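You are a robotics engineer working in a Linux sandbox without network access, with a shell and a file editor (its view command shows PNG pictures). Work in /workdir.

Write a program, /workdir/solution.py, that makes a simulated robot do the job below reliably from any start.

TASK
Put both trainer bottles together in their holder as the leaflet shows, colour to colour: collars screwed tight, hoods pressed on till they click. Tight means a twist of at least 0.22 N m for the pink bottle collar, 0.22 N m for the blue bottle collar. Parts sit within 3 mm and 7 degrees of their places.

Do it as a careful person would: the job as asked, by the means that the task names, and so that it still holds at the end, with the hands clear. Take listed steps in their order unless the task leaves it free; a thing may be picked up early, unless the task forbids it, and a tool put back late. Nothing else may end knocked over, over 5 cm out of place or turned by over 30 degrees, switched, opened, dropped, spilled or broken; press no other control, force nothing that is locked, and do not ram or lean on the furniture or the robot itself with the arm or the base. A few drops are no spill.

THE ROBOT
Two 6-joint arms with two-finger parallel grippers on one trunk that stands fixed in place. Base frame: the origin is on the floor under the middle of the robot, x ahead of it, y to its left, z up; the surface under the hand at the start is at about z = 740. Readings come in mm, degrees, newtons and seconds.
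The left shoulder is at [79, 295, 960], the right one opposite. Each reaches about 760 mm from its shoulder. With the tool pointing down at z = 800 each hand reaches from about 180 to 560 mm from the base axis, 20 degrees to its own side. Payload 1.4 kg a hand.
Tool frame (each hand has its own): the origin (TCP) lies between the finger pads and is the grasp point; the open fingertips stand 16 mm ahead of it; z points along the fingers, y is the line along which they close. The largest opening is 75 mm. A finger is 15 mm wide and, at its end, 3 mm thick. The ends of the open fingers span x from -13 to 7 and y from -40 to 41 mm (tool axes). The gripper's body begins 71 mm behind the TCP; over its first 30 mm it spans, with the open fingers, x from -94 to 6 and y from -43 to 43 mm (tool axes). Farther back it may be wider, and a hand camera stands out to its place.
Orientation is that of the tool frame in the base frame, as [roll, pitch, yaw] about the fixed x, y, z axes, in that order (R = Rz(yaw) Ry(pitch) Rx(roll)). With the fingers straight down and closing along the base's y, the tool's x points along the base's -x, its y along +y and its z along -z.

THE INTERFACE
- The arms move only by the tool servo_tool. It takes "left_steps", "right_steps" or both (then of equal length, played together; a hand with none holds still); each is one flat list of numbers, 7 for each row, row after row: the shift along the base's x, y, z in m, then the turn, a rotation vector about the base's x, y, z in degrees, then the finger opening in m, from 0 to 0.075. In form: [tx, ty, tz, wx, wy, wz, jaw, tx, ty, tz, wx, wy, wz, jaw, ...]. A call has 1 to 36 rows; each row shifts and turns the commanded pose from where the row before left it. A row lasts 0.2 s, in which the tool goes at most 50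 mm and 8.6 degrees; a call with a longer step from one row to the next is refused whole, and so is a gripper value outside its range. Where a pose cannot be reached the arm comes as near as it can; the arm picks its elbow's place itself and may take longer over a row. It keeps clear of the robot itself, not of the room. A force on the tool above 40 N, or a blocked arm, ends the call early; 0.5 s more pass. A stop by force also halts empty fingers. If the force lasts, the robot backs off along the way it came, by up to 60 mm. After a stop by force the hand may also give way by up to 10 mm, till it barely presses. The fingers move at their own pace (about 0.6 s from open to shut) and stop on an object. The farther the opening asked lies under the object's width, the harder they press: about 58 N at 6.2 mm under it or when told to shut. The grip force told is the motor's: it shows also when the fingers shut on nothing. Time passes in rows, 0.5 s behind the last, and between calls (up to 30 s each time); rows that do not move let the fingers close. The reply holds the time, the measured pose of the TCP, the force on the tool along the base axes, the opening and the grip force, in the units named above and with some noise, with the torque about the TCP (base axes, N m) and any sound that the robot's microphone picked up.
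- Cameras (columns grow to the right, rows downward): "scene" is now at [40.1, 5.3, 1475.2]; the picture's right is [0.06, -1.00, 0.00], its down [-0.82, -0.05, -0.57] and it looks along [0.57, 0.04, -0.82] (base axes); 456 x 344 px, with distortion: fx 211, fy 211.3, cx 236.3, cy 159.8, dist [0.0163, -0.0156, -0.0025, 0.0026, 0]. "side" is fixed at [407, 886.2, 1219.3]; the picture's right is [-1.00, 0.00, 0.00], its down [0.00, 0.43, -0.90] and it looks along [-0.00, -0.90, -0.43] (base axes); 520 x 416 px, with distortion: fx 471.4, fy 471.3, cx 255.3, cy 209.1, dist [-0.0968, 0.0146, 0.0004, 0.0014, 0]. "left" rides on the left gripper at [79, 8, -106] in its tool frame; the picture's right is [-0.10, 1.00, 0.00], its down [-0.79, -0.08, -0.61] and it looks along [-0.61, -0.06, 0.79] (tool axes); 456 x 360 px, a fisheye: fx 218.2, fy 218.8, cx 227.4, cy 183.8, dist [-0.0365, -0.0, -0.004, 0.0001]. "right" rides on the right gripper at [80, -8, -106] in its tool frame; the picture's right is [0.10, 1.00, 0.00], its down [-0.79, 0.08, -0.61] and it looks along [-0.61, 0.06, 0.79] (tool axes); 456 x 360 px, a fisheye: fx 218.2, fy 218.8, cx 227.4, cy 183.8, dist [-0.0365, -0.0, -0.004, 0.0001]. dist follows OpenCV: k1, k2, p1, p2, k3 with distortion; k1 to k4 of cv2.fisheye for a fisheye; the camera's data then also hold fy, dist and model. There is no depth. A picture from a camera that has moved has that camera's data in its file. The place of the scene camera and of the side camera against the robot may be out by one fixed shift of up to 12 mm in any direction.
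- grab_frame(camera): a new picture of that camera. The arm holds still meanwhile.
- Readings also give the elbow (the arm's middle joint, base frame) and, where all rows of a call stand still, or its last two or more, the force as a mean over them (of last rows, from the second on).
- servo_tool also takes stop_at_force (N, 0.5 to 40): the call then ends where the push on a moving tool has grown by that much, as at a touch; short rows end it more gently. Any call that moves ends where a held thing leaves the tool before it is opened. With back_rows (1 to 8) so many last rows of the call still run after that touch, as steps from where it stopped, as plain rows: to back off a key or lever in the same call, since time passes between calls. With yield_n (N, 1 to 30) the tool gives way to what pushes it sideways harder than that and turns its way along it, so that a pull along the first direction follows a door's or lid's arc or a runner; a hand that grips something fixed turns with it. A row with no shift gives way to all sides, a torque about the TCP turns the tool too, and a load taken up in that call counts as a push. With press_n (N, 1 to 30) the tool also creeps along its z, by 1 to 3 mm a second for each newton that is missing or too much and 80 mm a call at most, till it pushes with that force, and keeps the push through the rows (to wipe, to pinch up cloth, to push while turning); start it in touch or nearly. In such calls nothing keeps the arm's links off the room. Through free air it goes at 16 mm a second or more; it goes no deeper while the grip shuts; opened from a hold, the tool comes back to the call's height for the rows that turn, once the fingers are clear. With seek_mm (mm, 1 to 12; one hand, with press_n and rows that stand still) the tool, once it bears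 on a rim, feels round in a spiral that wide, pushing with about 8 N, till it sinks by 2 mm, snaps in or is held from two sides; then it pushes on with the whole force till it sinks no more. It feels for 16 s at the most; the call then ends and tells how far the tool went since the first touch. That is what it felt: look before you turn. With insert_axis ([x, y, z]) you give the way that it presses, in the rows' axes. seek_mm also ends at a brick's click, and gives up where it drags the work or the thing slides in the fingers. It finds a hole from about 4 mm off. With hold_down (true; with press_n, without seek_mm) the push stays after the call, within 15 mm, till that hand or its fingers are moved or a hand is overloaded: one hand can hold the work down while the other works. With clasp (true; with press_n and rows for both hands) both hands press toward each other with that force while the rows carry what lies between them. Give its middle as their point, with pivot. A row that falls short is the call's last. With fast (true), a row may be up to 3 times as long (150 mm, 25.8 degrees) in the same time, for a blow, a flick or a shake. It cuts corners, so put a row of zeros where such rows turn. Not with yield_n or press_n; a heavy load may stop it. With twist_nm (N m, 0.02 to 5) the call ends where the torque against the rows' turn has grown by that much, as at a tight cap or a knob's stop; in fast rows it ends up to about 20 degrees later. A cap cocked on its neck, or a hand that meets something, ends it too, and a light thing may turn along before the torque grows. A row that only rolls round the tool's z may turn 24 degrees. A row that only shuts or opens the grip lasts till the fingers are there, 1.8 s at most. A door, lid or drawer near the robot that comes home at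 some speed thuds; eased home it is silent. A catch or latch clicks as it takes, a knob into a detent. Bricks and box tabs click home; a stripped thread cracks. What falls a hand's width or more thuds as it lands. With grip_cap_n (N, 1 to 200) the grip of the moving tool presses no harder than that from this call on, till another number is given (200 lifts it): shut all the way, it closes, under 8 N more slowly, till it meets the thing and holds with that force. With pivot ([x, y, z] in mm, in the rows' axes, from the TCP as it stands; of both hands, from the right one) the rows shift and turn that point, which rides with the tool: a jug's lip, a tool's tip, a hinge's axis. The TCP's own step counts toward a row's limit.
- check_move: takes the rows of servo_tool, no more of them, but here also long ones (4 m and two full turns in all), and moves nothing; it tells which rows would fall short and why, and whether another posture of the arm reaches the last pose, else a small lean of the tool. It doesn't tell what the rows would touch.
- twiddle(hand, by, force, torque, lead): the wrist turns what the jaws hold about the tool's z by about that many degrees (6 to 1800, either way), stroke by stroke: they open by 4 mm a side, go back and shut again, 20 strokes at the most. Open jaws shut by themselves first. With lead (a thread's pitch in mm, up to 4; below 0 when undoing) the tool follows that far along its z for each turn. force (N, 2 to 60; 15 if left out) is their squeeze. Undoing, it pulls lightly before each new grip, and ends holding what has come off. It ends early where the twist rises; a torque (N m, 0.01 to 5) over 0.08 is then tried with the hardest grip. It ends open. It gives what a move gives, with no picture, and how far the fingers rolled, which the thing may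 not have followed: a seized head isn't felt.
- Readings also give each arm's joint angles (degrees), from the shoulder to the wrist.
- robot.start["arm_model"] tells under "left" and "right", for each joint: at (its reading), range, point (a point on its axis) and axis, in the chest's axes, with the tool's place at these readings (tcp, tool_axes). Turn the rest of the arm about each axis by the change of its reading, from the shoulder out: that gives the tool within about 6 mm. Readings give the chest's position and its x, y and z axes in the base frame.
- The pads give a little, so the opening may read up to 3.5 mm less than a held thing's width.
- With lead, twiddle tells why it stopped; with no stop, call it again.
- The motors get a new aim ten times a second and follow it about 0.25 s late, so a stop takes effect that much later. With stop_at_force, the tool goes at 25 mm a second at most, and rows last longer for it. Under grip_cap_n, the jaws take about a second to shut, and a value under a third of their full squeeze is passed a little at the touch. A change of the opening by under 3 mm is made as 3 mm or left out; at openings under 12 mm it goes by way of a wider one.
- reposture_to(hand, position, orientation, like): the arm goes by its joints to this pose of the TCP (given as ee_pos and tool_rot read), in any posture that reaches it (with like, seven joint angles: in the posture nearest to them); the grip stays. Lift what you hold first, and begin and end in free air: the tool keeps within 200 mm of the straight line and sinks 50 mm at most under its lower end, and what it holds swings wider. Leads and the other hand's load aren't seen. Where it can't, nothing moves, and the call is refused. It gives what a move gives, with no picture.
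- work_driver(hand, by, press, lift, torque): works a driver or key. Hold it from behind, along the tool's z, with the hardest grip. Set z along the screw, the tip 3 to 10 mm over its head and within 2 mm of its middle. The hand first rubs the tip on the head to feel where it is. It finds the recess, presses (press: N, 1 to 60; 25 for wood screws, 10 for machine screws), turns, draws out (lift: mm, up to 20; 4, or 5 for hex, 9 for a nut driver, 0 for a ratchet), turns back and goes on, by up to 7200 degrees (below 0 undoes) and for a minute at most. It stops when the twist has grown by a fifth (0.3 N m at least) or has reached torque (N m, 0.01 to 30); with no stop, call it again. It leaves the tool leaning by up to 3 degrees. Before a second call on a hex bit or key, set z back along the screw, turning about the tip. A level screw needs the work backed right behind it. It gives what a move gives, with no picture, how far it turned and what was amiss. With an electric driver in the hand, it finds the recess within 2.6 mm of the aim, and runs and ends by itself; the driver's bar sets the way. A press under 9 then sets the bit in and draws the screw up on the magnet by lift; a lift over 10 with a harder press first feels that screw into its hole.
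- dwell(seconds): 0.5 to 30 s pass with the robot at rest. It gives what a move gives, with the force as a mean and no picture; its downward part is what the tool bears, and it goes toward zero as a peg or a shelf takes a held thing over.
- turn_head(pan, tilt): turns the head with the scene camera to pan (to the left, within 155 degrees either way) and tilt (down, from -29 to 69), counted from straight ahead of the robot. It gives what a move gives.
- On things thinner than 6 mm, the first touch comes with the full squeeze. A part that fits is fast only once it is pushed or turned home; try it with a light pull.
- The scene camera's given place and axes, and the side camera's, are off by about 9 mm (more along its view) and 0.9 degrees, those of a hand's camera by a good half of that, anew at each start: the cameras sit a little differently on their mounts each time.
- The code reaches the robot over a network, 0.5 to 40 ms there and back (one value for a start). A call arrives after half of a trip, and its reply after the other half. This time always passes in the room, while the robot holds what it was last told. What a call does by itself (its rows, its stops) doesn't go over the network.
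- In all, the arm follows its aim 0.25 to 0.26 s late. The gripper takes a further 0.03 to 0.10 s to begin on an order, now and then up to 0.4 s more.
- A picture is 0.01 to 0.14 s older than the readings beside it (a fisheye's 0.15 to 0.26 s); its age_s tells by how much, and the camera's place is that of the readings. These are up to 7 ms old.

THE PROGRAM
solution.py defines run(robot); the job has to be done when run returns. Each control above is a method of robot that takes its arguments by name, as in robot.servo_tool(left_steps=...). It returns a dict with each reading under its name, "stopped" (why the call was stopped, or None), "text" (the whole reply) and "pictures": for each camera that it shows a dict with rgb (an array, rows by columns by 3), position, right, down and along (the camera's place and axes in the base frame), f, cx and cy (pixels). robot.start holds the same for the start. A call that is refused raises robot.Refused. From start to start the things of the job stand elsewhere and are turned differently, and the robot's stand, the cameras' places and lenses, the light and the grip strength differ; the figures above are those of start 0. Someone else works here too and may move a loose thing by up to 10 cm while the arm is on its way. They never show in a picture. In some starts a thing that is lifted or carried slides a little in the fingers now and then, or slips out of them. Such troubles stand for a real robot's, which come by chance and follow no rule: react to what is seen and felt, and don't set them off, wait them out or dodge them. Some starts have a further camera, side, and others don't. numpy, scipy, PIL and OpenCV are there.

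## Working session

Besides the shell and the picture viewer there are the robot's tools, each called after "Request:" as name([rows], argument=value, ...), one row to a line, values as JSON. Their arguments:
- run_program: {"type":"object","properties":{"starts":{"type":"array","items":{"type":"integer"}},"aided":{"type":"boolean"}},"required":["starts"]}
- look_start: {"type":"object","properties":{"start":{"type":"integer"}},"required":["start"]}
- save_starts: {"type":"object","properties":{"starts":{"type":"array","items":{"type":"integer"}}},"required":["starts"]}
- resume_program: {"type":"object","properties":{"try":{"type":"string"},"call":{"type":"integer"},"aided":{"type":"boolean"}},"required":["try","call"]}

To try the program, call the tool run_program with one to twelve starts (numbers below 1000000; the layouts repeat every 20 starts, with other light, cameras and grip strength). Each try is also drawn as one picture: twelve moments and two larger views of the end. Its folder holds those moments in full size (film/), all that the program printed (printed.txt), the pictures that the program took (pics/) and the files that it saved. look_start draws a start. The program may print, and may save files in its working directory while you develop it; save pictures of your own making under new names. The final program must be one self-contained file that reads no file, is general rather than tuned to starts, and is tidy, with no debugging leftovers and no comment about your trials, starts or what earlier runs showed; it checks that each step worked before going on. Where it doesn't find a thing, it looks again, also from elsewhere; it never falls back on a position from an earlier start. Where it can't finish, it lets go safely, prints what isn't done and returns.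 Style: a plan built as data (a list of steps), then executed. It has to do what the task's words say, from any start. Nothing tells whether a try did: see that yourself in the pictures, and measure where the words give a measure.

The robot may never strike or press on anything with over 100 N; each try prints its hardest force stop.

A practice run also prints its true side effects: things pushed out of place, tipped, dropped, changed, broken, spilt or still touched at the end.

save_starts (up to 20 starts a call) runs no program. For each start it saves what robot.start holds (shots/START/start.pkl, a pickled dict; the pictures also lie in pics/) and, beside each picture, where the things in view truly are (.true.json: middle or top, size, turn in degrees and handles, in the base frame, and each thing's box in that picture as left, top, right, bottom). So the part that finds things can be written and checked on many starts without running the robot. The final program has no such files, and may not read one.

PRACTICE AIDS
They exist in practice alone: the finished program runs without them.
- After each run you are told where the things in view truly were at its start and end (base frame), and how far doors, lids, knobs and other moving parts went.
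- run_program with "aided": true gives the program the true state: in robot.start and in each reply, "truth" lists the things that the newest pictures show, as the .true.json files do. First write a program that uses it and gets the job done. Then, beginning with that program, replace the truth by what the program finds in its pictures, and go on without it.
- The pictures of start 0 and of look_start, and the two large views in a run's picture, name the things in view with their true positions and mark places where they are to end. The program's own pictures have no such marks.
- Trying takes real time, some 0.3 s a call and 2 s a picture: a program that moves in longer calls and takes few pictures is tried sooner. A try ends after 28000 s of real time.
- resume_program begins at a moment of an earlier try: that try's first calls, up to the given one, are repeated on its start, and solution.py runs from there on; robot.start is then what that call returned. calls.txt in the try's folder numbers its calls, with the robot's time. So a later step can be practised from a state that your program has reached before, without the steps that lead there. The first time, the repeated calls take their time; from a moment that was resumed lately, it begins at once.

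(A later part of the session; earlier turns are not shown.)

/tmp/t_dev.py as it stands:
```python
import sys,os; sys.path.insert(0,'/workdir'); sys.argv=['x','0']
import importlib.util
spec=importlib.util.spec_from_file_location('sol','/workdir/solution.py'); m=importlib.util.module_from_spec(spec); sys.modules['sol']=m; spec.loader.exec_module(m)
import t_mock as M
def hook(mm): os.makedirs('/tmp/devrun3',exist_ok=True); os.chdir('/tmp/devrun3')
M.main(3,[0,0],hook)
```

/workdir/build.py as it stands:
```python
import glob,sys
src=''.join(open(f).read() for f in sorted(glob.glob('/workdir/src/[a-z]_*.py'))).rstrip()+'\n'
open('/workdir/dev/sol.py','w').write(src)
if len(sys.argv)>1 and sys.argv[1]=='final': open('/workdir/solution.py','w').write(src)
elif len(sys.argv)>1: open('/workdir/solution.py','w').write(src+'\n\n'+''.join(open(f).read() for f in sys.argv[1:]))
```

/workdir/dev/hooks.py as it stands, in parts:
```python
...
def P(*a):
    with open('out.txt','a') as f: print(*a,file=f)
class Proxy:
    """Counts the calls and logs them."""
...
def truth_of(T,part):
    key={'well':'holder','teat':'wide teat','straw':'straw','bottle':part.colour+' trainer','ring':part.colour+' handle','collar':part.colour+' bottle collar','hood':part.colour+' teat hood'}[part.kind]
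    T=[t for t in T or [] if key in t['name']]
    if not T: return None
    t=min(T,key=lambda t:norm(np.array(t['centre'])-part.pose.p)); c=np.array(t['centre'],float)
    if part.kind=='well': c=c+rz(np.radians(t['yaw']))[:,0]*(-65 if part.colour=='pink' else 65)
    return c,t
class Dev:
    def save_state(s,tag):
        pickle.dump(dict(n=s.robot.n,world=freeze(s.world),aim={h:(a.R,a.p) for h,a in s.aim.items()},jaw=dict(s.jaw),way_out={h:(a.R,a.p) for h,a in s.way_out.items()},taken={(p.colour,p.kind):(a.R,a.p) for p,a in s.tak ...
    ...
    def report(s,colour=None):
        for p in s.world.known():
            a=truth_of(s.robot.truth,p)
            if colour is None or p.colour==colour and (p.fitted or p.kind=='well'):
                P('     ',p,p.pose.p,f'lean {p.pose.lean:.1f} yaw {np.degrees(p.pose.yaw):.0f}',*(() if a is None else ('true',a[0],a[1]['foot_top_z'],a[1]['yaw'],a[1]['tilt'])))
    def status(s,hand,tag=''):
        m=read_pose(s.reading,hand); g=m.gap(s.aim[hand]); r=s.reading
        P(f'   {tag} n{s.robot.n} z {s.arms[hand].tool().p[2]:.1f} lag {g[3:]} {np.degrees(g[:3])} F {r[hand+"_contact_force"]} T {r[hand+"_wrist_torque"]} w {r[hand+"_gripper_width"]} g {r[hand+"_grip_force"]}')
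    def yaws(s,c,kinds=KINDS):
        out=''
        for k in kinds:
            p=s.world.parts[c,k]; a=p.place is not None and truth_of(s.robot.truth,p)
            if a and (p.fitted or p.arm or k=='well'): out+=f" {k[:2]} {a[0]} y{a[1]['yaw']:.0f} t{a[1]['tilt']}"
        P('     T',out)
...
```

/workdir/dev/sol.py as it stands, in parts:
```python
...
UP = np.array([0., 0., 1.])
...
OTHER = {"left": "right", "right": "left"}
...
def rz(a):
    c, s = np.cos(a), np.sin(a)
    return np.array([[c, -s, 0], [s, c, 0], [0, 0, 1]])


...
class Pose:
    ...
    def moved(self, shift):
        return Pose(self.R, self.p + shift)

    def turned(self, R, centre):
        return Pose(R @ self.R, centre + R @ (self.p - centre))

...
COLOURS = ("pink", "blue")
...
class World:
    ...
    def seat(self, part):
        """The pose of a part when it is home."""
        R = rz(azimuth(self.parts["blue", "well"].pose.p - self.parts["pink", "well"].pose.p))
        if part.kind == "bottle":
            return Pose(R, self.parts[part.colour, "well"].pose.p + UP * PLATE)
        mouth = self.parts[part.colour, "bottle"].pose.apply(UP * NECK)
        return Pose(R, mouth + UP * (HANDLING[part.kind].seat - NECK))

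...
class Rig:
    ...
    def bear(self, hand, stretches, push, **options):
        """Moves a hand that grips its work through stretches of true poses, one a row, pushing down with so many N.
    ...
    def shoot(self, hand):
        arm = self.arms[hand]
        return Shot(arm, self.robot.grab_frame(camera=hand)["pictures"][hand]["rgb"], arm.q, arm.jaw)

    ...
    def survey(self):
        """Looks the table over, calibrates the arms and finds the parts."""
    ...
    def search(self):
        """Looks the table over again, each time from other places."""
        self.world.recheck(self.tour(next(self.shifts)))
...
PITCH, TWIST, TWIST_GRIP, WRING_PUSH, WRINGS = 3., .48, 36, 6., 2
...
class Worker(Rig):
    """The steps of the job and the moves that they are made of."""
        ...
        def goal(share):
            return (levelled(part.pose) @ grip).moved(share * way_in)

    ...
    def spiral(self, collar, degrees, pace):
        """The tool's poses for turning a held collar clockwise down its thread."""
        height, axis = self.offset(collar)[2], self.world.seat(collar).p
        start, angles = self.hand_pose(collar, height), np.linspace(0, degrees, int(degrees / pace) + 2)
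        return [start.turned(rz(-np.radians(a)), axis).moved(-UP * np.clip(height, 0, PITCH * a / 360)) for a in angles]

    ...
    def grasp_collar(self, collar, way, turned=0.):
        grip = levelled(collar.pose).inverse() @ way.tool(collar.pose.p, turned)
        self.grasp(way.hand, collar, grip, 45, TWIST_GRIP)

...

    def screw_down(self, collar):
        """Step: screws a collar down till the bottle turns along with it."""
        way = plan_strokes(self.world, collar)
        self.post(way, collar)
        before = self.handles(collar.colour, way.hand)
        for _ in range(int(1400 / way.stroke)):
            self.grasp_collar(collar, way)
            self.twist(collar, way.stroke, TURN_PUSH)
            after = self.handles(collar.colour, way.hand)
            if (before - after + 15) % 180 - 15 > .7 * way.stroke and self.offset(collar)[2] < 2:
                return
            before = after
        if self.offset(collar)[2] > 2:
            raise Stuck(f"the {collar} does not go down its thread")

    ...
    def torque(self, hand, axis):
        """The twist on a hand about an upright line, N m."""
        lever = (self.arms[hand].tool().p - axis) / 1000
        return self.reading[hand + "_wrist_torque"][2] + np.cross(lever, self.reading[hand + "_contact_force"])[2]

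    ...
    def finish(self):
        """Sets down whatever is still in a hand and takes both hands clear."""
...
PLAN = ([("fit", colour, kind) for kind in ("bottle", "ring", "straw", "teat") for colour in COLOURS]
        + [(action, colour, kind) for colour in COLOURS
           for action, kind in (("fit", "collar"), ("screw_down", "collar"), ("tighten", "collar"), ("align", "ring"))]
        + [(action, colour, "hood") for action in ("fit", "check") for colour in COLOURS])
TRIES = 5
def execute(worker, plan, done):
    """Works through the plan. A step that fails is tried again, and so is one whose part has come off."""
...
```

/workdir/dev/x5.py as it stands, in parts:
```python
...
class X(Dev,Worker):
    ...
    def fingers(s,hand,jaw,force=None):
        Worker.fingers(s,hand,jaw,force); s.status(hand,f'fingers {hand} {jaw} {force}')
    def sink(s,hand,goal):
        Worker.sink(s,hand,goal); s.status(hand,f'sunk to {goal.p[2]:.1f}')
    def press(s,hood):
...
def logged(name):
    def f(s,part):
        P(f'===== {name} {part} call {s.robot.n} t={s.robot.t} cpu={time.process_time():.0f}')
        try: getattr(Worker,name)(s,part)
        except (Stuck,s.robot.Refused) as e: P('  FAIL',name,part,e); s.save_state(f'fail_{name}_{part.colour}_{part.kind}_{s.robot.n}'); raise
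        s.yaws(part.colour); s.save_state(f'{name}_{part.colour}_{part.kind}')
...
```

```bash
cd /workdir && cat > dev/x7.py <<'E'
CAP=760; TRIES=3
class Late(BaseException): pass
def number():
    import re
    m=re.search(r'(\d+)$',os.getcwd()); return int(m.group(1)) if m else 0
class X(Dev,Worker):
    def send(s,paths,rest=1,**kw):
        if s.robot.t>CAP: raise Late()
        return Worker.send(s,paths,rest,**kw)
    def fingers(s,hand,jaw,force=None):
        Worker.fingers(s,hand,jaw,force); s.status(hand,f'fingers {hand} {jaw} {force}')
    def sink(s,hand,goal):
        Worker.sink(s,hand,goal); s.status(hand,f'sunk to {goal.p[2]:.1f}')
    def handles(s,colour,hand):
        y=Worker.handles(s,colour,hand); P('  handles',round(y,1)); s.yaws(colour,('well','bottle','ring','teat','collar')); return y
    def let_collar_go(s,collar):
        s.status(collar.arm.hand,'twisted'); Worker.let_collar_go(s,collar)
    def rel(s,c):
        a=[truth_of(s.robot.truth,s.world.parts[c,k]) for k in ('bottle','collar','teat','ring')]
        if not all(a[:2]): return (None,None,None)
        return tuple(None if x is None else int((x[1]['yaw']-a[0][1]['yaw'])%360) for x in a[1:])
    def probe(s,collar,way,tag,sign=1,push=None,limit=None,pace=1.5,degrees=None):
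        push=WRING_PUSH if push is None else push; limit=limit or TWIST; degrees=way.stroke if degrees is None else degrees
        h,o=way.hand,OTHER[way.hand]; axis=s.world.seat(collar).p; c=collar.colour
        s.shoot(h); s.yaws(c,('bottle','ring','teat','collar'))
        path=s.spiral(collar,degrees,pace)
        if sign<0:
            start=path[0]; path=[start.turned(rz(np.radians(a)),axis).moved(UP*PITCH*a/360) for a in np.linspace(0,degrees,len(path))]
        row=lambda:(s.robot.n,round(s.torque(h,axis),2),round(-s.torque(o,axis),2),s.rel(c),s.reading[h+'_contact_force'],s.reading[o+'_contact_force'])
        log=[row()]; tight=False
        for _ in s.bear(h,[[t] for t in path],push,rest=3):
            log.append(row())
            if min(sign*log[-1][1],sign*log[-1][2])>limit: tight=True; break
        P('  probe',tag,h,repr([(n,float(a),float(b),r,f,g) for n,a,b,r,f,g in log]),tight); s.shoot(h); s.yaws(c,('bottle','ring','teat','collar'))
        return tight
    def wring(s,collar,way):
        tight=s.probe(collar,way,'std'); s.firm=getattr(s,'firm',0)+1 if tight else 0
        if s.firm==WRINGS: s.save_state('wrung'); s.experiment(collar,way)
        return tight
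    def again(s,collar,way,turned=0):
        s.let_collar_go(collar); s.grasp_collar(collar,way,turned)
    def undo(s,collar,way):
        for _ in range(2): s.again(collar,way,way.stroke); s.probe(collar,way,'undo',-1,push=3,limit=.9)
        n=0
        for _ in range(5):
            s.again(collar,way); n+=s.probe(collar,way,'redo',limit=.6)
            if n==2: break
    def shove(s,collar,way):
        s.again(collar,way); t=s.spiral(collar,0,1)[0]
        for push in (8,16,24,24): 
            for _ in s.bear(way.hand,[[t]],push if push<10 else 8,rest=3): pass
        s.again(collar,way)
    def heavy(s,collar,way):
        s.again(collar,way); s.probe(collar,way,'heavy',push=20,limit=.65)
    def light(s,collar,way):
        s.again(collar,way); s.probe(collar,way,'light',push=0,limit=.65)
    def experiment(s,collar,way):
        k=number()%3
        for f in ((s.undo,s.heavy,s.light),(s.heavy,s.light,s.undo),(s.light,s.undo,s.heavy,s.light))[k]: f(collar,way)
    def recover(s):
        P('  RECOVER',s.robot.n); Worker.recover(s); s.report()
def logged(name):
    def f(s,part):
        P(f'===== {name} {part} call {s.robot.n} t={s.robot.t} cpu={time.process_time():.0f}')
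        try: getattr(Worker,name)(s,part)
        except Exception as e: P('  FAIL',name,part,e,'' if isinstance(e,Stuck) else traceback.format_exc()); s.save_state(f'fail_{name}_{part.colour}_{part.kind}_{s.robot.n}'); raise
        s.yaws(part.colour); s.save_state(f'{name}_{part.colour}_{part.kind}')
    return f
for _n in ('fit','screw_down','tighten','align','check'): setattr(X,_n,logged(_n))
def run(robot):
    s,done=X(Proxy(robot)),set()
    colour=COLOURS[number()//3%2]
    plan=[p for p in PLAN if (p[1]==colour or p[2]=='bottle') and p[2]!='hood' and p[0]!='align']
    try:
        s.survey(); s.save_state('survey'); s.report()
        execute(s,plan,done)
        s.finish()
    except Late: print('late')
    except Exception: P(traceback.format_exc()); print(traceback.format_exc()[-300:])
    print('left',len(plan)-len(done),'t',s.robot.t,'calls',s.robot.n)
E
python3 - <<'E'
import re
s=open('/workdir/dev/x7.py').read()
i=s.index('    def shove'); j=s.index('    def heavy')
open('/workdir/dev/x7.py','w').write(s[:i]+s[j:])
E
python3 build.py dev/hooks.py dev/x7.py && rm -rf /tmp/devrun3 && python3 /tmp/t_dev.py 2>&1 | tail; grep -c . /tmp/devrun3/out.txt; grep "probe\|FAIL\|=====" /tmp/devrun3/out.txt | cut -c1-200
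```

```text
== layout 3 [0, 0] [array([358.,  92.]), array([470.,  27.])]
left 0 t 550.3000000000019 calls 479
   t 550 calls 479 pics 158 cpu 25 on 6 snap 0 {'pink': 0.0, 'blue': np.float64(0.67)} ring err [np.float64(-58.0), np.float64(-70.0)] gap (np.float64(15.5), 147) pen (0,) side 6.8
582
===== fit pink bottle call 18 t=18.8 cpu=1
===== fit blue bottle call 47 t=47.69999999999998 cpu=3
===== fit blue ring call 76 t=76.39999999999996 cpu=4
===== fit blue straw call 105 t=107.29999999999993 cpu=6
===== fit blue teat call 135 t=135.89999999999995 cpu=7
===== fit blue collar call 163 t=159.70000000000013 cpu=9
===== screw_down blue collar call 199 t=201.90000000000026 cpu=14
===== tighten blue collar call 274 t=308.2000000000007 cpu=17
  probe std right [(303, 0.0, 0.0, (None, None, None), [0, 0, np.float64(0.0)], [0, 0, 0]), (304, -0.0, -0.0, (None, None, None), [0, 0, np.float64(9.215999662788096)], [0, 0, 0]), (305, 0.05, 0.05, (
  probe std right [(323, -0.0, -0.0, (None, None, None), [0, 0, np.float64(0.0)], [0, 0, 0]), (324, -0.0, -0.0, (None, None, None), [0, 0, np.float64(9.216030933812224)], [0, 0, 0]), (325, 0.05, 0.05,
  probe undo right [(343, 0.0, 0.0, (None, None, None), [0, 0, np.float64(2.5043063344105182e-14)], [0, 0, 0]), (344, -0.0, -0.0, (None, None, None), [0, 0, np.float64(4.668505840835958)], [0, 0, 0]),
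  probe undo right [(366, -0.0, -0.0, (None, None, None), [0, 0, np.float64(2.511951275452756e-14)], [0, 0, 0]), (367, -0.0, -0.0, (None, None, None), [0, 0, np.float64(4.66843302219339)], [0, 0, 0]),
  probe redo right [(389, -0.0, -0.0, (None, None, None), [0, 0, np.float64(1.6435891315838584e-14)], [0, 0, 0]), (390, -0.0, -0.0, (None, None, None), [0, 0, np.float64(9.216030940779069)], [0, 0, 0]
  probe redo right [(411, -0.0, -0.0, (None, None, None), [0, 0, np.float64(0.0)], [0, 0, 0]), (412, -0.0, -0.0, (None, None, None), [0, 0, np.float64(9.21620806663668)], [0, 0, 0]), (413, 0.05, 0.05,
  probe heavy right [(433, -0.0, -0.0, (None, None, None), [0, 0, np.float64(0.0)], [0, 0, 0]), (434, 0.0, 0.0, (None, None, None), [0, 0, np.float64(36.40242995798119)], [0, 0, 0]), (435, 0.05, 0.05,
  probe light right [(456, -0.0, -0.0, (None, None, None), [0, 0, np.float64(0.0)], [0, 0, 0]), (457, -0.0, -0.0, (None, None, None), [0, 0, np.float64(0.011629593261353315)], [0, 0, 0]), (458, 0.05, 
```

Request:
run_program(starts=[84,85,86,87,88,89,90,91,92,93,94,95], aided=true)

```text
start 84: the program ran to its end; ended at 631 s after 511 calls; force stops 0; side effects: none; picture: runs/016_start84/film.png
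truly, at the start (base frame, mm): twin bottle holder middle [300.0, 43.0, 754.0], turned 2.0 degrees; pink trainer bottle middle [414.0, 301.0, 800.0], turned -83.0 degrees; pink handle ring middle [387.0, 419.0, 777.0], turned -83.0 degrees; vent straw middle [303.0, 452.0, 793.0], turned -83.0 degrees; wide teat middle [333.0, 339.0, 764.0], turned -83.0 degrees; blue trainer bottle middle [418.0, -167.0, 800.0], turned -89.0 degrees; blue handle ring middle [407.0, -287.0, 777.0], turned -89.0 degrees; vent straw middle [328.0, -331.0, 793.0], turned -89.0 degrees; wide teat middle [342.0, -215.0, 764.0], turned -89.0 degrees; pink bottle collar middle [280.0, 282.0, 756.0], turned -83.0 degrees; pink teat hood middle [265.0, 384.0, 766.0], turned -83.0 degrees; blue bottle collar middle [282.0, -166.0, 756.0], turned -89.0 degrees; blue teat hood middle [282.0, -269.0, 766.0], turned -89.0 degrees; cream bottle tray middle [351.0, -243.0, 773.0], turned -89.0 degrees; white bottle tray middle [338.0, 368.0, 773.0], turned -83.0 degrees; trainer bottle leaflet middle [611.0, 55.0, 873.0], turned -84.0 degrees
truly, at the end (base frame, mm): twin bottle holder middle [300.0, 42.0, 754.0], turned 2.0 degrees; pink trainer bottle middle [235.0, 39.0, 804.0], turned -33.0 degrees; pink handle ring middle [235.0, 40.0, 812.0], turned -115.0 degrees; vent straw middle [235.0, 40.0, 823.0], turned -121.0 degrees; wide teat middle [235.0, 39.0, 881.0], turned -126.0 degrees; blue trainer bottle middle [365.0, 45.0, 804.0], turned -62.0 degrees; blue handle ring middle [407.0, -287.0, 777.0], turned -89.0 degrees; vent straw middle [328.0, -331.0, 793.0], turned -89.0 degrees; wide teat middle [342.0, -215.0, 764.0], turned -89.0 degrees; pink bottle collar middle [235.0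, 39.0, 857.0], turned 71.0 degrees; pink teat hood middle [265.0, 384.0, 766.0], turned -83.0 degrees; blue bottle collar middle [282.0, -166.0, 756.0], turned -89.0 degrees; blue teat hood middle [282.0, -269.0, 766.0], turned -89.0 degrees; white bottle tray middle [338.0, 368.0, 773.0], turned -83.0 degrees; cream bottle tray middle [351.0, -243.0, 773.0], turned -89.0 degrees
fit pink teat: the pink teat has left the hand
left 0 t 631.4 calls 511

start 85: the program ran to its end; ended at 513 s after 461 calls; force stops 0; side effects: none; picture: runs/016_start85/film.png
truly, at the start (base frame, mm): twin bottle holder middle [485.0, -96.0, 754.0], turned -64.0 degrees; pink trainer bottle middle [557.0, 105.0, 800.0], turned -91.0 degrees; pink handle ring middle [547.0, 225.0, 777.0], turned -91.0 degrees; vent straw middle [468.0, 270.0, 793.0], turned -91.0 degrees; wide teat middle [482.0, 154.0, 764.0], turned -91.0 degrees; blue trainer bottle middle [558.0, -295.0, 800.0], turned -90.0 degrees; blue handle ring middle [545.0, -415.0, 777.0], turned -90.0 degrees; vent straw middle [465.0, -458.0, 793.0], turned -90.0 degrees; wide teat middle [482.0, -342.0, 764.0], turned -90.0 degrees; pink bottle collar middle [421.0, 105.0, 756.0], turned -91.0 degrees; pink teat hood middle [422.0, 208.0, 766.0], turned -91.0 degrees; blue bottle collar middle [422.0, -292.0, 756.0], turned -90.0 degrees; blue teat hood middle [420.0, -395.0, 766.0], turned -90.0 degrees; cream bottle tray middle [490.0, -370.0, 773.0], turned -90.0 degrees; white bottle tray middle [491.0, 182.0, 773.0], turned -91.0 degrees
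truly, at the end (base frame, mm): twin bottle holder middle [409.0, -83.0, 754.0], turned -64.0 degrees; pink trainer bottle middle [381.0, -24.0, 804.0], turned 9.0 degrees; pink handle ring middle [382.0, -24.0, 812.0], turned 74.0 degrees; vent straw middle [382.0, -25.0, 824.0], turned 5.0 degrees; wide teat middle [381.0, -24.0, 881.0], turned 18.0 degrees; blue trainer bottle middle [436.0, -141.0, 804.0], turned -66.0 degrees; blue handle ring middle [545.0, -415.0, 777.0], turned -90.0 degrees; vent straw middle [465.0, -458.0, 793.0], turned -90.0 degrees; wide teat middle [482.0, -342.0, 764.0], turned -90.0 degrees; pink bottle collar middle [381.0, -24.0, 858.0], turned -46.0 degrees; pink teat hood middle [422.0, 208.0, 766.0], turned -91.0 degrees; blue bottle collar middle [422.0, -292.0, 756.0], turned -90.0 degrees; blue teat hood middle [420.0, -395.0, 766.0], turned -90.0 degrees; cream bottle tray middle [490.0, -370.0, 773.0], turned -90.0 degrees; white bottle tray middle [491.0, 182.0, 773.0], turned -91.0 degrees
fit pink bottle: the pink well is not where it was
left 0 t 512.8 calls 461

start 86: the program ran to its end; ended at 621 s after 515 calls; force stops 0; side effects: none; picture: runs/016_start86/film.png
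truly, at the start (base frame, mm): twin bottle holder middle [431.0, 52.0, 754.0], turned -174.0 degrees; pink trainer bottle middle [502.0, 166.0, 796.0], turned -120.0 degrees; pink handle ring middle [507.0, 361.0, 777.0], turned -96.0 degrees; vent straw middle [431.0, 411.0, 793.0], turned -96.0 degrees; wide teat middle [437.0, 294.0, 764.0], turned -96.0 degrees; blue trainer bottle middle [570.0, -49.0, 796.0], turned 9.0 degrees; blue handle ring middle [512.0, -275.0, 777.0], turned -83.0 degrees; vent straw middle [437.0, -328.0, 793.0], turned -83.0 degrees; wide teat middle [440.0, -211.0, 764.0], turned -83.0 degrees; pink bottle collar middle [373.0, 250.0, 756.0], turned -96.0 degrees; pink teat hood middle [381.0, 353.0, 766.0], turned -96.0 degrees; blue bottle collar middle [374.0, -169.0, 756.0], turned -83.0 degrees; blue teat hood middle [385.0, -271.0, 766.0], turned -83.0 degrees; white bottle tray middle [448.0, 321.0, 773.0], turned -96.0 degrees; cream bottle tray middle [451.0, -238.0, 773.0], turned -83.0 degrees; trainer bottle leaflet middle [718.0, 103.0, 873.0], turned -90.0 degrees
truly, at the end (base frame, mm): twin bottle holder middle [432.0, 49.0, 754.0], turned -175.0 degrees; pink trainer bottle middle [497.0, 55.0, 804.0], turned -36.0 degrees; pink handle ring middle [496.0, 55.0, 812.0], turned -84.0 degrees; vent straw middle [496.0, 55.0, 823.0], turned -55.0 degrees; wide teat middle [497.0, 54.0, 881.0], turned -63.0 degrees; blue trainer bottle middle [367.0, 44.0, 804.0], turned 29.0 degrees; blue handle ring middle [512.0, -275.0, 777.0], turned -83.0 degrees; vent straw middle [437.0, -328.0, 793.0], turned -83.0 degrees; wide teat middle [440.0, -211.0, 764.0], turned -83.0 degrees; pink bottle collar middle [497.0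, 55.0, 857.0], turned -103.0 degrees; pink teat hood middle [380.0, 353.0, 766.0], turned -95.0 degrees; blue bottle collar middle [374.0, -169.0, 756.0], turned -83.0 degrees; blue teat hood middle [385.0, -271.0, 766.0], turned -83.0 degrees; white bottle tray middle [448.0, 321.0, 773.0], turned -95.0 degrees; cream bottle tray middle [451.0, -238.0, 773.0], turned -83.0 degrees
left 0 t 620.7 calls 515

start 87: the program ran to its end; ended at 530 s after 430 calls; force stops 0; side effects: none; picture: runs/016_start87/film.png
truly, at the start (base frame, mm): twin bottle holder middle [320.0, 25.0, 754.0], turned 151.0 degrees; pink trainer bottle middle [513.0, 332.0, 796.0], turned 28.0 degrees; pink handle ring middle [395.0, 385.0, 777.0], turned -90.0 degrees; vent straw middle [315.0, 428.0, 793.0], turned -90.0 degrees; wide teat middle [332.0, 312.0, 764.0], turned -90.0 degrees; blue trainer bottle middle [418.0, -175.0, 800.0], turned -176.0 degrees; blue handle ring middle [403.0, -281.0, 777.0], turned -84.0 degrees; vent straw middle [328.0, -332.0, 793.0], turned -84.0 degrees; wide teat middle [333.0, -215.0, 764.0], turned -84.0 degrees; pink bottle collar middle [272.0, 262.0, 756.0], turned -90.0 degrees; pink teat hood middle [270.0, 365.0, 766.0], turned -90.0 degrees; blue bottle collar middle [269.0, -171.0, 756.0], turned -84.0 degrees; blue teat hood middle [277.0, -274.0, 766.0], turned -84.0 degrees; cream bottle tray middle [344.0, -242.0, 773.0], turned -84.0 degrees; white bottle tray middle [340.0, 340.0, 773.0], turned -90.0 degrees; trainer bottle leaflet middle [611.0, 37.0, 873.0], turned -98.0 degrees
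truly, at the end (base frame, mm): twin bottle holder middle [317.0, 24.0, 754.0], turned 153.0 degrees; pink trainer bottle middle [375.0, -5.0, 804.0], turned -14.0 degrees; pink handle ring middle [395.0, 385.0, 777.0], turned -90.0 degrees; vent straw middle [315.0, 428.0, 793.0], turned -90.0 degrees; wide teat middle [332.0, 312.0, 764.0], turned -90.0 degrees; blue trainer bottle middle [259.0, 54.0, 804.0], turned -35.0 degrees; blue handle ring middle [259.0, 54.0, 812.0], turned 73.0 degrees; vent straw middle [259.0, 54.0, 824.0], turned 79.0 degrees; wide teat middle [260.0, 55.0, 881.0], turned 54.0 degrees; pink bottle collar middle [272.0, 262.0, 756.0], turned -90.0 degrees; pink teat hood middle [270.0, 365.0, 766.0], turned -90.0 degrees; blue bottle collar middle [259.0, 54.0, 858.0], turned -7.0 degrees; blue teat hood middle [277.0, -274.0, 766.0], turned -84.0 degrees; white bottle tray middle [340.0, 340.0, 773.0], turned -90.0 degrees; cream bottle tray middle [344.0, -242.0, 773.0], turned -84.0 degrees
left 0 t 530.1 calls 430

start 88: the program ran to its end; ended at 606 s after 522 calls; force stops 0; side effects: none; picture: runs/016_start88/film.png
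truly, at the start (base frame, mm): twin bottle holder middle [449.0, -36.0, 754.0], turned 158.0 degrees; pink trainer bottle middle [499.0, 177.0, 800.0], turned -103.0 degrees; pink handle ring middle [512.0, 297.0, 777.0], turned -103.0 degrees; vent straw middle [444.0, 356.0, 793.0], turned -103.0 degrees; wide teat middle [435.0, 239.0, 764.0], turned -103.0 degrees; blue trainer bottle middle [516.0, -228.0, 800.0], turned -91.0 degrees; blue handle ring middle [501.0, -348.0, 777.0], turned -91.0 degrees; vent straw middle [421.0, -391.0, 793.0], turned -91.0 degrees; wide teat middle [439.0, -275.0, 764.0], turned -91.0 degrees; pink bottle collar middle [366.0, 203.0, 756.0], turned -103.0 degrees; pink teat hood middle [386.0, 304.0, 766.0], turned -103.0 degrees; blue bottle collar middle [380.0, -224.0, 756.0], turned -91.0 degrees; blue teat hood middle [377.0, -327.0, 766.0], turned -91.0 degrees; cream bottle tray middle [447.0, -303.0, 773.0], turned -91.0 degrees; white bottle tray middle [449.0, 265.0, 773.0], turned -103.0 degrees; trainer bottle leaflet middle [720.0, -19.0, 873.0], turned -85.0 degrees
truly, at the end (base frame, mm): twin bottle holder middle [447.0, -37.0, 754.0], turned 159.0 degrees; pink trainer bottle middle [507.0, -60.0, 804.0], turned -126.0 degrees; pink handle ring middle [512.0, 297.0, 777.0], turned -103.0 degrees; vent straw middle [444.0, 356.0, 793.0], turned -103.0 degrees; wide teat middle [435.0, 239.0, 764.0], turned -103.0 degrees; blue trainer bottle middle [386.0, -12.0, 804.0], turned 42.0 degrees; blue handle ring middle [386.0, -12.0, 812.0], turned 83.0 degrees; vent straw middle [386.0, -12.0, 824.0], turned 81.0 degrees; wide teat middle [386.0, -12.0, 881.0], turned 103.0 degrees; pink bottle collar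 middle [366.0, 203.0, 756.0], turned -103.0 degrees; pink teat hood middle [386.0, 304.0, 766.0], turned -103.0 degrees; blue bottle collar middle [386.0, -12.0, 858.0], turned -1.0 degrees; blue teat hood middle [377.0, -327.0, 766.0], turned -91.0 degrees; cream bottle tray middle [447.0, -302.0, 773.0], turned -91.0 degrees; white bottle tray middle [449.0, 265.0, 773.0], turned -103.0 degrees
left 0 t 606.3 calls 522

start 89: the program ran to its end; ended at 641 s after 545 calls; force stops 0; side effects: none; picture: runs/016_start89/film.png
truly, at the start (base frame, mm): twin bottle holder middle [488.0, 124.0, 754.0], turned 38.0 degrees; pink trainer bottle middle [568.0, 323.0, 800.0], turned -88.0 degrees; pink handle ring middle [550.0, 442.0, 777.0], turned -88.0 degrees; vent straw middle [469.0, 482.0, 793.0], turned -88.0 degrees; wide teat middle [490.0, 367.0, 764.0], turned -88.0 degrees; blue trainer bottle middle [557.0, -121.0, 800.0], turned -90.0 degrees; blue handle ring middle [545.0, -241.0, 777.0], turned -90.0 degrees; vent straw middle [465.0, -285.0, 793.0], turned -90.0 degrees; wide teat middle [481.0, -168.0, 764.0], turned -90.0 degrees; pink bottle collar middle [433.0, 314.0, 756.0], turned -88.0 degrees; pink teat hood middle [426.0, 417.0, 766.0], turned -88.0 degrees; blue bottle collar middle [421.0, -119.0, 756.0], turned -90.0 degrees; blue teat hood middle [420.0, -222.0, 766.0], turned -90.0 degrees; white bottle tray middle [497.0, 395.0, 773.0], turned -88.0 degrees; cream bottle tray middle [490.0, -196.0, 773.0], turned -90.0 degrees
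truly, at the end (base frame, mm): twin bottle holder middle [484.0, 116.0, 754.0], turned 36.0 degrees; pink trainer bottle middle [432.0, 78.0, 804.0], turned -122.0 degrees; pink handle ring middle [550.0, 442.0, 777.0], turned -88.0 degrees; vent straw middle [469.0, 482.0, 793.0], turned -88.0 degrees; wide teat middle [490.0, 367.0, 764.0], turned -88.0 degrees; blue trainer bottle middle [537.0, 154.0, 804.0], turned 6.0 degrees; blue handle ring middle [538.0, 154.0, 812.0], turned 108.0 degrees; vent straw middle [537.0, 154.0, 823.0], turned 51.0 degrees; wide teat middle [538.0, 154.0, 881.0], turned 8.0 degrees; pink bottle collar middle [433.0, 314.0, 756.0], turned -88.0 degrees; pink teat hood middle [426.0, 417.0, 766.0], turned -88.0 degrees; blue bottle collar middle [537.0, 154.0, 857.0], turned -117.0 degrees; blue teat hood middle [420.0, -222.0, 766.0], turned -90.0 degrees; white bottle tray middle [497.0, 395.0, 773.0], turned -88.0 degrees; cream bottle tray middle [490.0, -196.0, 773.0], turned -90.0 degrees
left 0 t 641.1 calls 545

start 90: the program ran to its end; ended at 588 s after 494 calls; force stops 0; side effects: none; picture: runs/016_start90/film.png
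truly, at the start (base frame, mm): twin bottle holder middle [394.0, 50.0, 754.0], turned -94.0 degrees; pink trainer bottle middle [452.0, 265.0, 800.0], turned -97.0 degrees; pink handle ring middle [453.0, 386.0, 777.0], turned -97.0 degrees; vent straw middle [379.0, 438.0, 793.0], turned -97.0 degrees; wide teat middle [382.0, 320.0, 764.0], turned -97.0 degrees; blue trainer bottle middle [504.0, -40.0, 796.0], turned 10.0 degrees; blue handle ring middle [446.0, -275.0, 777.0], turned -91.0 degrees; vent straw middle [365.0, -316.0, 793.0], turned -91.0 degrees; wide teat middle [384.0, -201.0, 764.0], turned -91.0 degrees; pink bottle collar middle [317.0, 278.0, 756.0], turned -97.0 degrees; pink teat hood middle [327.0, 380.0, 766.0], turned -97.0 degrees; blue bottle collar middle [325.0, -150.0, 756.0], turned -91.0 degrees; blue teat hood middle [321.0, -253.0, 766.0], turned -91.0 degrees; white bottle tray middle [393.0, 347.0, 773.0], turned -97.0 degrees; cream bottle tray middle [392.0, -229.0, 773.0], turned -91.0 degrees; trainer bottle leaflet middle [678.0, 25.0, 873.0], turned -85.0 degrees
truly, at the end (base frame, mm): twin bottle holder middle [391.0, 44.0, 754.0], turned -93.0 degrees; pink trainer bottle middle [395.0, 109.0, 804.0], turned -118.0 degrees; pink handle ring middle [395.0, 109.0, 812.0], turned 83.0 degrees; vent straw middle [396.0, 109.0, 823.0], turned -159.0 degrees; wide teat middle [395.0, 109.0, 881.0], turned -144.0 degrees; blue trainer bottle middle [387.0, -22.0, 804.0], turned 27.0 degrees; blue handle ring middle [446.0, -275.0, 777.0], turned -91.0 degrees; vent straw middle [365.0, -316.0, 793.0], turned -91.0 degrees; wide teat middle [384.0, -201.0, 764.0], turned -91.0 degrees; pink bottle collar middle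 [395.0, 109.0, 857.0], turned 31.0 degrees; pink teat hood middle [327.0, 380.0, 766.0], turned -97.0 degrees; blue bottle collar middle [325.0, -150.0, 756.0], turned -91.0 degrees; blue teat hood middle [321.0, -253.0, 766.0], turned -91.0 degrees; white bottle tray middle [394.0, 347.0, 773.0], turned -97.0 degrees; cream bottle tray middle [392.0, -229.0, 773.0], turned -91.0 degrees
left 0 t 588.0 calls 494

start 91: the program ran to its end; ended at 558 s after 477 calls; force stops 0; side effects: none; picture: runs/016_start91/film.png
truly, at the start (base frame, mm): twin bottle holder middle [387.0, -67.0, 754.0], turned 42.0 degrees; pink trainer bottle middle [517.0, 113.0, 796.0], turned 165.0 degrees; pink handle ring middle [454.0, 305.0, 777.0], turned -89.0 degrees; vent straw middle [373.0, 346.0, 793.0], turned -89.0 degrees; wide teat middle [393.0, 231.0, 764.0], turned -89.0 degrees; blue trainer bottle middle [529.0, -233.0, 796.0], turned 167.0 degrees; blue handle ring middle [445.0, -365.0, 777.0], turned -90.0 degrees; vent straw middle [365.0, -408.0, 793.0], turned -90.0 degrees; wide teat middle [382.0, -292.0, 764.0], turned -90.0 degrees; pink bottle collar middle [334.0, 179.0, 756.0], turned -89.0 degrees; pink teat hood middle [330.0, 282.0, 766.0], turned -89.0 degrees; blue bottle collar middle [322.0, -242.0, 756.0], turned -90.0 degrees; blue teat hood middle [320.0, -345.0, 766.0], turned -90.0 degrees; cream bottle tray middle [390.0, -320.0, 773.0], turned -90.0 degrees; white bottle tray middle [400.0, 259.0, 773.0], turned -89.0 degrees; trainer bottle leaflet middle [681.0, -28.0, 873.0], turned -89.0 degrees
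truly, at the end (base frame, mm): twin bottle holder middle [388.0, -60.0, 754.0], turned 40.0 degrees; pink trainer bottle middle [338.0, -102.0, 804.0], turned -148.0 degrees; pink handle ring middle [339.0, -103.0, 812.0], turned -59.0 degrees; vent straw middle [338.0, -102.0, 823.0], turned -71.0 degrees; wide teat middle [339.0, -103.0, 881.0], turned -55.0 degrees; blue trainer bottle middle [437.0, -18.0, 804.0], turned -168.0 degrees; blue handle ring middle [445.0, -365.0, 777.0], turned -90.0 degrees; vent straw middle [365.0, -408.0, 793.0], turned -90.0 degrees; wide teat middle [382.0, -292.0, 764.0], turned -90.0 degrees; pink bottle collar middle [338.0, -102.0, 857.0], turned -119.0 degrees; pink teat hood middle [330.0, 282.0, 766.0], turned -89.0 degrees; blue bottle collar middle [322.0, -242.0, 756.0], turned -90.0 degrees; blue teat hood middle [320.0, -345.0, 766.0], turned -90.0 degrees; cream bottle tray middle [390.0, -320.0, 773.0], turned -90.0 degrees; white bottle tray middle [400.0, 259.0, 773.0], turned -89.0 degrees
left 0 t 558.3 calls 477

start 92: the program ran to its end; ended at 577 s after 484 calls; force stops 0; side effects: none; picture: runs/016_start92/film.png
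truly, at the start (base frame, mm): twin bottle holder middle [451.0, 78.0, 754.0], turned 160.0 degrees; pink trainer bottle middle [523.0, 278.0, 800.0], turned -96.0 degrees; pink handle ring middle [523.0, 398.0, 777.0], turned -96.0 degrees; vent straw middle [448.0, 450.0, 793.0], turned -96.0 degrees; wide teat middle [452.0, 333.0, 764.0], turned -96.0 degrees; blue trainer bottle middle [510.0, -65.0, 796.0], turned -137.0 degrees; blue handle ring middle [496.0, -296.0, 777.0], turned -99.0 degrees; vent straw middle [410.0, -326.0, 793.0], turned -99.0 degrees; wide teat middle [445.0, -215.0, 764.0], turned -99.0 degrees; pink bottle collar middle [387.0, 289.0, 756.0], turned -96.0 degrees; pink teat hood middle [397.0, 392.0, 766.0], turned -96.0 degrees; blue bottle collar middle [394.0, -156.0, 756.0], turned -99.0 degrees; blue teat hood middle [376.0, -257.0, 766.0], turned -99.0 degrees; white bottle tray middle [463.0, 360.0, 773.0], turned -96.0 degrees; cream bottle tray middle [449.0, -243.0, 773.0], turned -99.0 degrees; dome cover middle [475.0, -405.0, 580.0], turned -90.0 degrees
truly, at the end (base frame, mm): twin bottle holder middle [447.0, 74.0, 754.0], turned 158.0 degrees; pink trainer bottle middle [508.0, 51.0, 804.0], turned -7.0 degrees; pink handle ring middle [508.0, 50.0, 812.0], turned -100.0 degrees; vent straw middle [507.0, 50.0, 824.0], turned -30.0 degrees; wide teat middle [507.0, 51.0, 881.0], turned 4.0 degrees; blue trainer bottle middle [387.0, 98.0, 804.0], turned -119.0 degrees; blue handle ring middle [496.0, -296.0, 777.0], turned -99.0 degrees; vent straw middle [410.0, -326.0, 793.0], turned -99.0 degrees; wide teat middle [445.0, -215.0, 764.0], turned -99.0 degrees; pink bottle collar middle [508.0, 51.0,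 857.0], turned -104.0 degrees; pink teat hood middle [396.0, 391.0, 766.0], turned -96.0 degrees; blue bottle collar middle [394.0, -156.0, 756.0], turned -99.0 degrees; blue teat hood middle [376.0, -257.0, 766.0], turned -99.0 degrees; white bottle tray middle [463.0, 359.0, 773.0], turned -96.0 degrees; cream bottle tray middle [449.0, -243.0, 773.0], turned -99.0 degrees; dome cover middle [475.0, -405.0, 580.0], turned -90.0 degrees
left 0 t 577.1 calls 484

start 93: the program ran to its end; ended at 678 s after 562 calls; force stops 0; side effects: none; picture: runs/016_start93/film.png
truly, at the start (base frame, mm): twin bottle holder middle [350.0, 109.0, 754.0], turned 169.0 degrees; pink trainer bottle middle [427.0, 229.0, 796.0], turned 8.0 degrees; pink handle ring middle [406.0, 470.0, 777.0], turned -84.0 degrees; vent straw middle [321.0, 504.0, 793.0], turned -84.0 degrees; wide teat middle [351.0, 390.0, 764.0], turned -84.0 degrees; blue trainer bottle middle [481.0, -3.0, 796.0], turned 179.0 degrees; blue handle ring middle [391.0, -216.0, 777.0], turned -91.0 degrees; vent straw middle [311.0, -258.0, 793.0], turned -91.0 degrees; wide teat middle [329.0, -142.0, 764.0], turned -91.0 degrees; pink bottle collar middle [298.0, 334.0, 756.0], turned -84.0 degrees; pink teat hood middle [284.0, 436.0, 766.0], turned -84.0 degrees; blue bottle collar middle [270.0, -91.0, 756.0], turned -91.0 degrees; blue teat hood middle [267.0, -194.0, 766.0], turned -91.0 degrees; white bottle tray middle [356.0, 419.0, 773.0], turned -84.0 degrees; cream bottle tray middle [337.0, -170.0, 773.0], turned -91.0 degrees; trainer bottle leaflet middle [626.0, 110.0, 873.0], turned -91.0 degrees
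truly, at the end (base frame, mm): twin bottle holder middle [348.0, 107.0, 754.0], turned 170.0 degrees; pink trainer bottle middle [412.0, 96.0, 804.0], turned -7.0 degrees; pink handle ring middle [406.0, 470.0, 777.0], turned -84.0 degrees; vent straw middle [321.0, 504.0, 793.0], turned -84.0 degrees; wide teat middle [351.0, 390.0, 764.0], turned -84.0 degrees; blue trainer bottle middle [284.0, 118.0, 804.0], turned -62.0 degrees; blue handle ring middle [284.0, 118.0, 812.0], turned 78.0 degrees; vent straw middle [284.0, 118.0, 823.0], turned 5.0 degrees; wide teat middle [284.0, 119.0, 881.0], turned 3.0 degrees; pink bottle collar middle [298.0, 334.0, 756.0], turned -84.0 degrees; pink teat hood middle [284.0, 436.0, 766.0], turned -84.0 degrees; blue bottle collar middle [284.0, 118.0, 857.0], turned -163.0 degrees; blue teat hood middle [267.0, -194.0, 766.0], turned -91.0 degrees; white bottle tray middle [356.0, 419.0, 773.0], turned -84.0 degrees; cream bottle tray middle [337.0, -170.0, 773.0], turned -91.0 degrees
fit blue teat: the blue teat has left the hand
left 0 t 678.3 calls 562

start 94: the program ran to its end; ended at 590 s after 491 calls; force stops 0; side effects: none; picture: runs/016_start94/film.png
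truly, at the start (base frame, mm): twin bottle holder middle [368.0, 11.0, 754.0], turned 17.0 degrees; pink trainer bottle middle [506.0, 191.0, 796.0], turned -143.0 degrees; pink handle ring middle [395.0, 285.0, 777.0], turned -90.0 degrees; vent straw middle [315.0, 328.0, 793.0], turned -90.0 degrees; wide teat middle [332.0, 212.0, 764.0], turned -90.0 degrees; blue trainer bottle middle [417.0, -224.0, 800.0], turned -88.0 degrees; blue handle ring middle [408.0, -344.0, 777.0], turned -88.0 degrees; vent straw middle [329.0, -390.0, 793.0], turned -88.0 degrees; wide teat middle [342.0, -274.0, 764.0], turned -88.0 degrees; pink bottle collar middle [272.0, 162.0, 756.0], turned -90.0 degrees; pink teat hood middle [270.0, 265.0, 766.0], turned -90.0 degrees; blue bottle collar middle [281.0, -226.0, 756.0], turned -88.0 degrees; blue teat hood middle [282.0, -329.0, 766.0], turned -88.0 degrees; cream bottle tray middle [351.0, -301.0, 773.0], turned -88.0 degrees; white bottle tray middle [340.0, 240.0, 773.0], turned -90.0 degrees; trainer bottle leaflet middle [627.0, -79.0, 873.0], turned -89.0 degrees
truly, at the end (base frame, mm): twin bottle holder middle [365.0, 6.0, 754.0], turned 15.0 degrees; pink trainer bottle middle [302.0, -10.0, 804.0], turned 180.0 degrees; pink handle ring middle [395.0, 285.0, 777.0], turned -90.0 degrees; vent straw middle [315.0, 328.0, 793.0], turned -90.0 degrees; wide teat middle [332.0, 212.0, 764.0], turned -90.0 degrees; blue trainer bottle middle [428.0, 23.0, 804.0], turned 19.0 degrees; blue handle ring middle [429.0, 24.0, 812.0], turned 88.0 degrees; vent straw middle [428.0, 23.0, 823.0], turned 63.0 degrees; wide teat middle [429.0, 24.0, 881.0], turned -15.0 degrees; pink bottle collar middle [272.0, 162.0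, 756.0], turned -90.0 degrees; pink teat hood middle [270.0, 265.0, 766.0], turned -90.0 degrees; blue bottle collar middle [428.0, 23.0, 857.0], turned -83.0 degrees; blue teat hood middle [282.0, -329.0, 766.0], turned -88.0 degrees; cream bottle tray middle [351.0, -301.0, 773.0], turned -88.0 degrees; white bottle tray middle [340.0, 240.0, 773.0], turned -90.0 degrees
left 0 t 589.5 calls 491

start 95: the program ran to its end; ended at 572 s after 493 calls; force stops 0; side effects: none; picture: runs/016_start95/film.png
truly, at the start (base frame, mm): twin bottle holder middle [403.0, 0.0, 754.0], turned -176.0 degrees; pink trainer bottle middle [473.0, 211.0, 800.0], turned -89.0 degrees; pink handle ring middle [457.0, 331.0, 777.0], turned -89.0 degrees; vent straw middle [376.0, 372.0, 793.0], turned -89.0 degrees; wide teat middle [396.0, 256.0, 764.0], turned -89.0 degrees; blue trainer bottle middle [456.0, -204.0, 800.0], turned -83.0 degrees; blue handle ring middle [458.0, -324.0, 777.0], turned -83.0 degrees; vent straw middle [384.0, -377.0, 793.0], turned -83.0 degrees; wide teat middle [386.0, -260.0, 764.0], turned -83.0 degrees; pink bottle collar middle [337.0, 205.0, 756.0], turned -89.0 degrees; pink teat hood middle [332.0, 308.0, 766.0], turned -89.0 degrees; blue bottle collar middle [321.0, -217.0, 756.0], turned -83.0 degrees; blue teat hood middle [332.0, -320.0, 766.0], turned -83.0 degrees; cream bottle tray middle [398.0, -286.0, 773.0], turned -83.0 degrees; white bottle tray middle [403.0, 284.0, 773.0], turned -89.0 degrees; trainer bottle leaflet middle [669.0, 0.0, 873.0], turned -93.0 degrees
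truly, at the end (base frame, mm): twin bottle holder middle [396.0, -1.0, 754.0], turned -177.0 degrees; pink trainer bottle middle [461.0, 4.0, 804.0], turned -111.0 degrees; pink handle ring middle [457.0, 331.0, 777.0], turned -89.0 degrees; vent straw middle [376.0, 372.0, 793.0], turned -89.0 degrees; wide teat middle [396.0, 256.0, 764.0], turned -89.0 degrees; blue trainer bottle middle [332.0, -4.0, 804.0], turned 6.0 degrees; blue handle ring middle [331.0, -5.0, 812.0], turned 85.0 degrees; vent straw middle [331.0, -4.0, 823.0], turned 30.0 degrees; wide teat middle [332.0, -5.0, 881.0], turned 5.0 degrees; pink bottle collar middle [337.0, 205.0, 756.0], turned -89.0 degrees; pink teat hood middle [332.0, 307.0, 766.0], turned -89.0 degrees; blue bottle collar middle [332.0, -4.0, 857.0], turned -160.0 degrees; blue teat hood middle [331.0, -320.0, 766.0], turned -83.0 degrees; white bottle tray middle [403.0, 284.0, 773.0], turned -89.0 degrees; cream bottle tray middle [398.0, -286.0, 773.0], turned -83.0 degrees
left 0 t 572.5 calls 493
```

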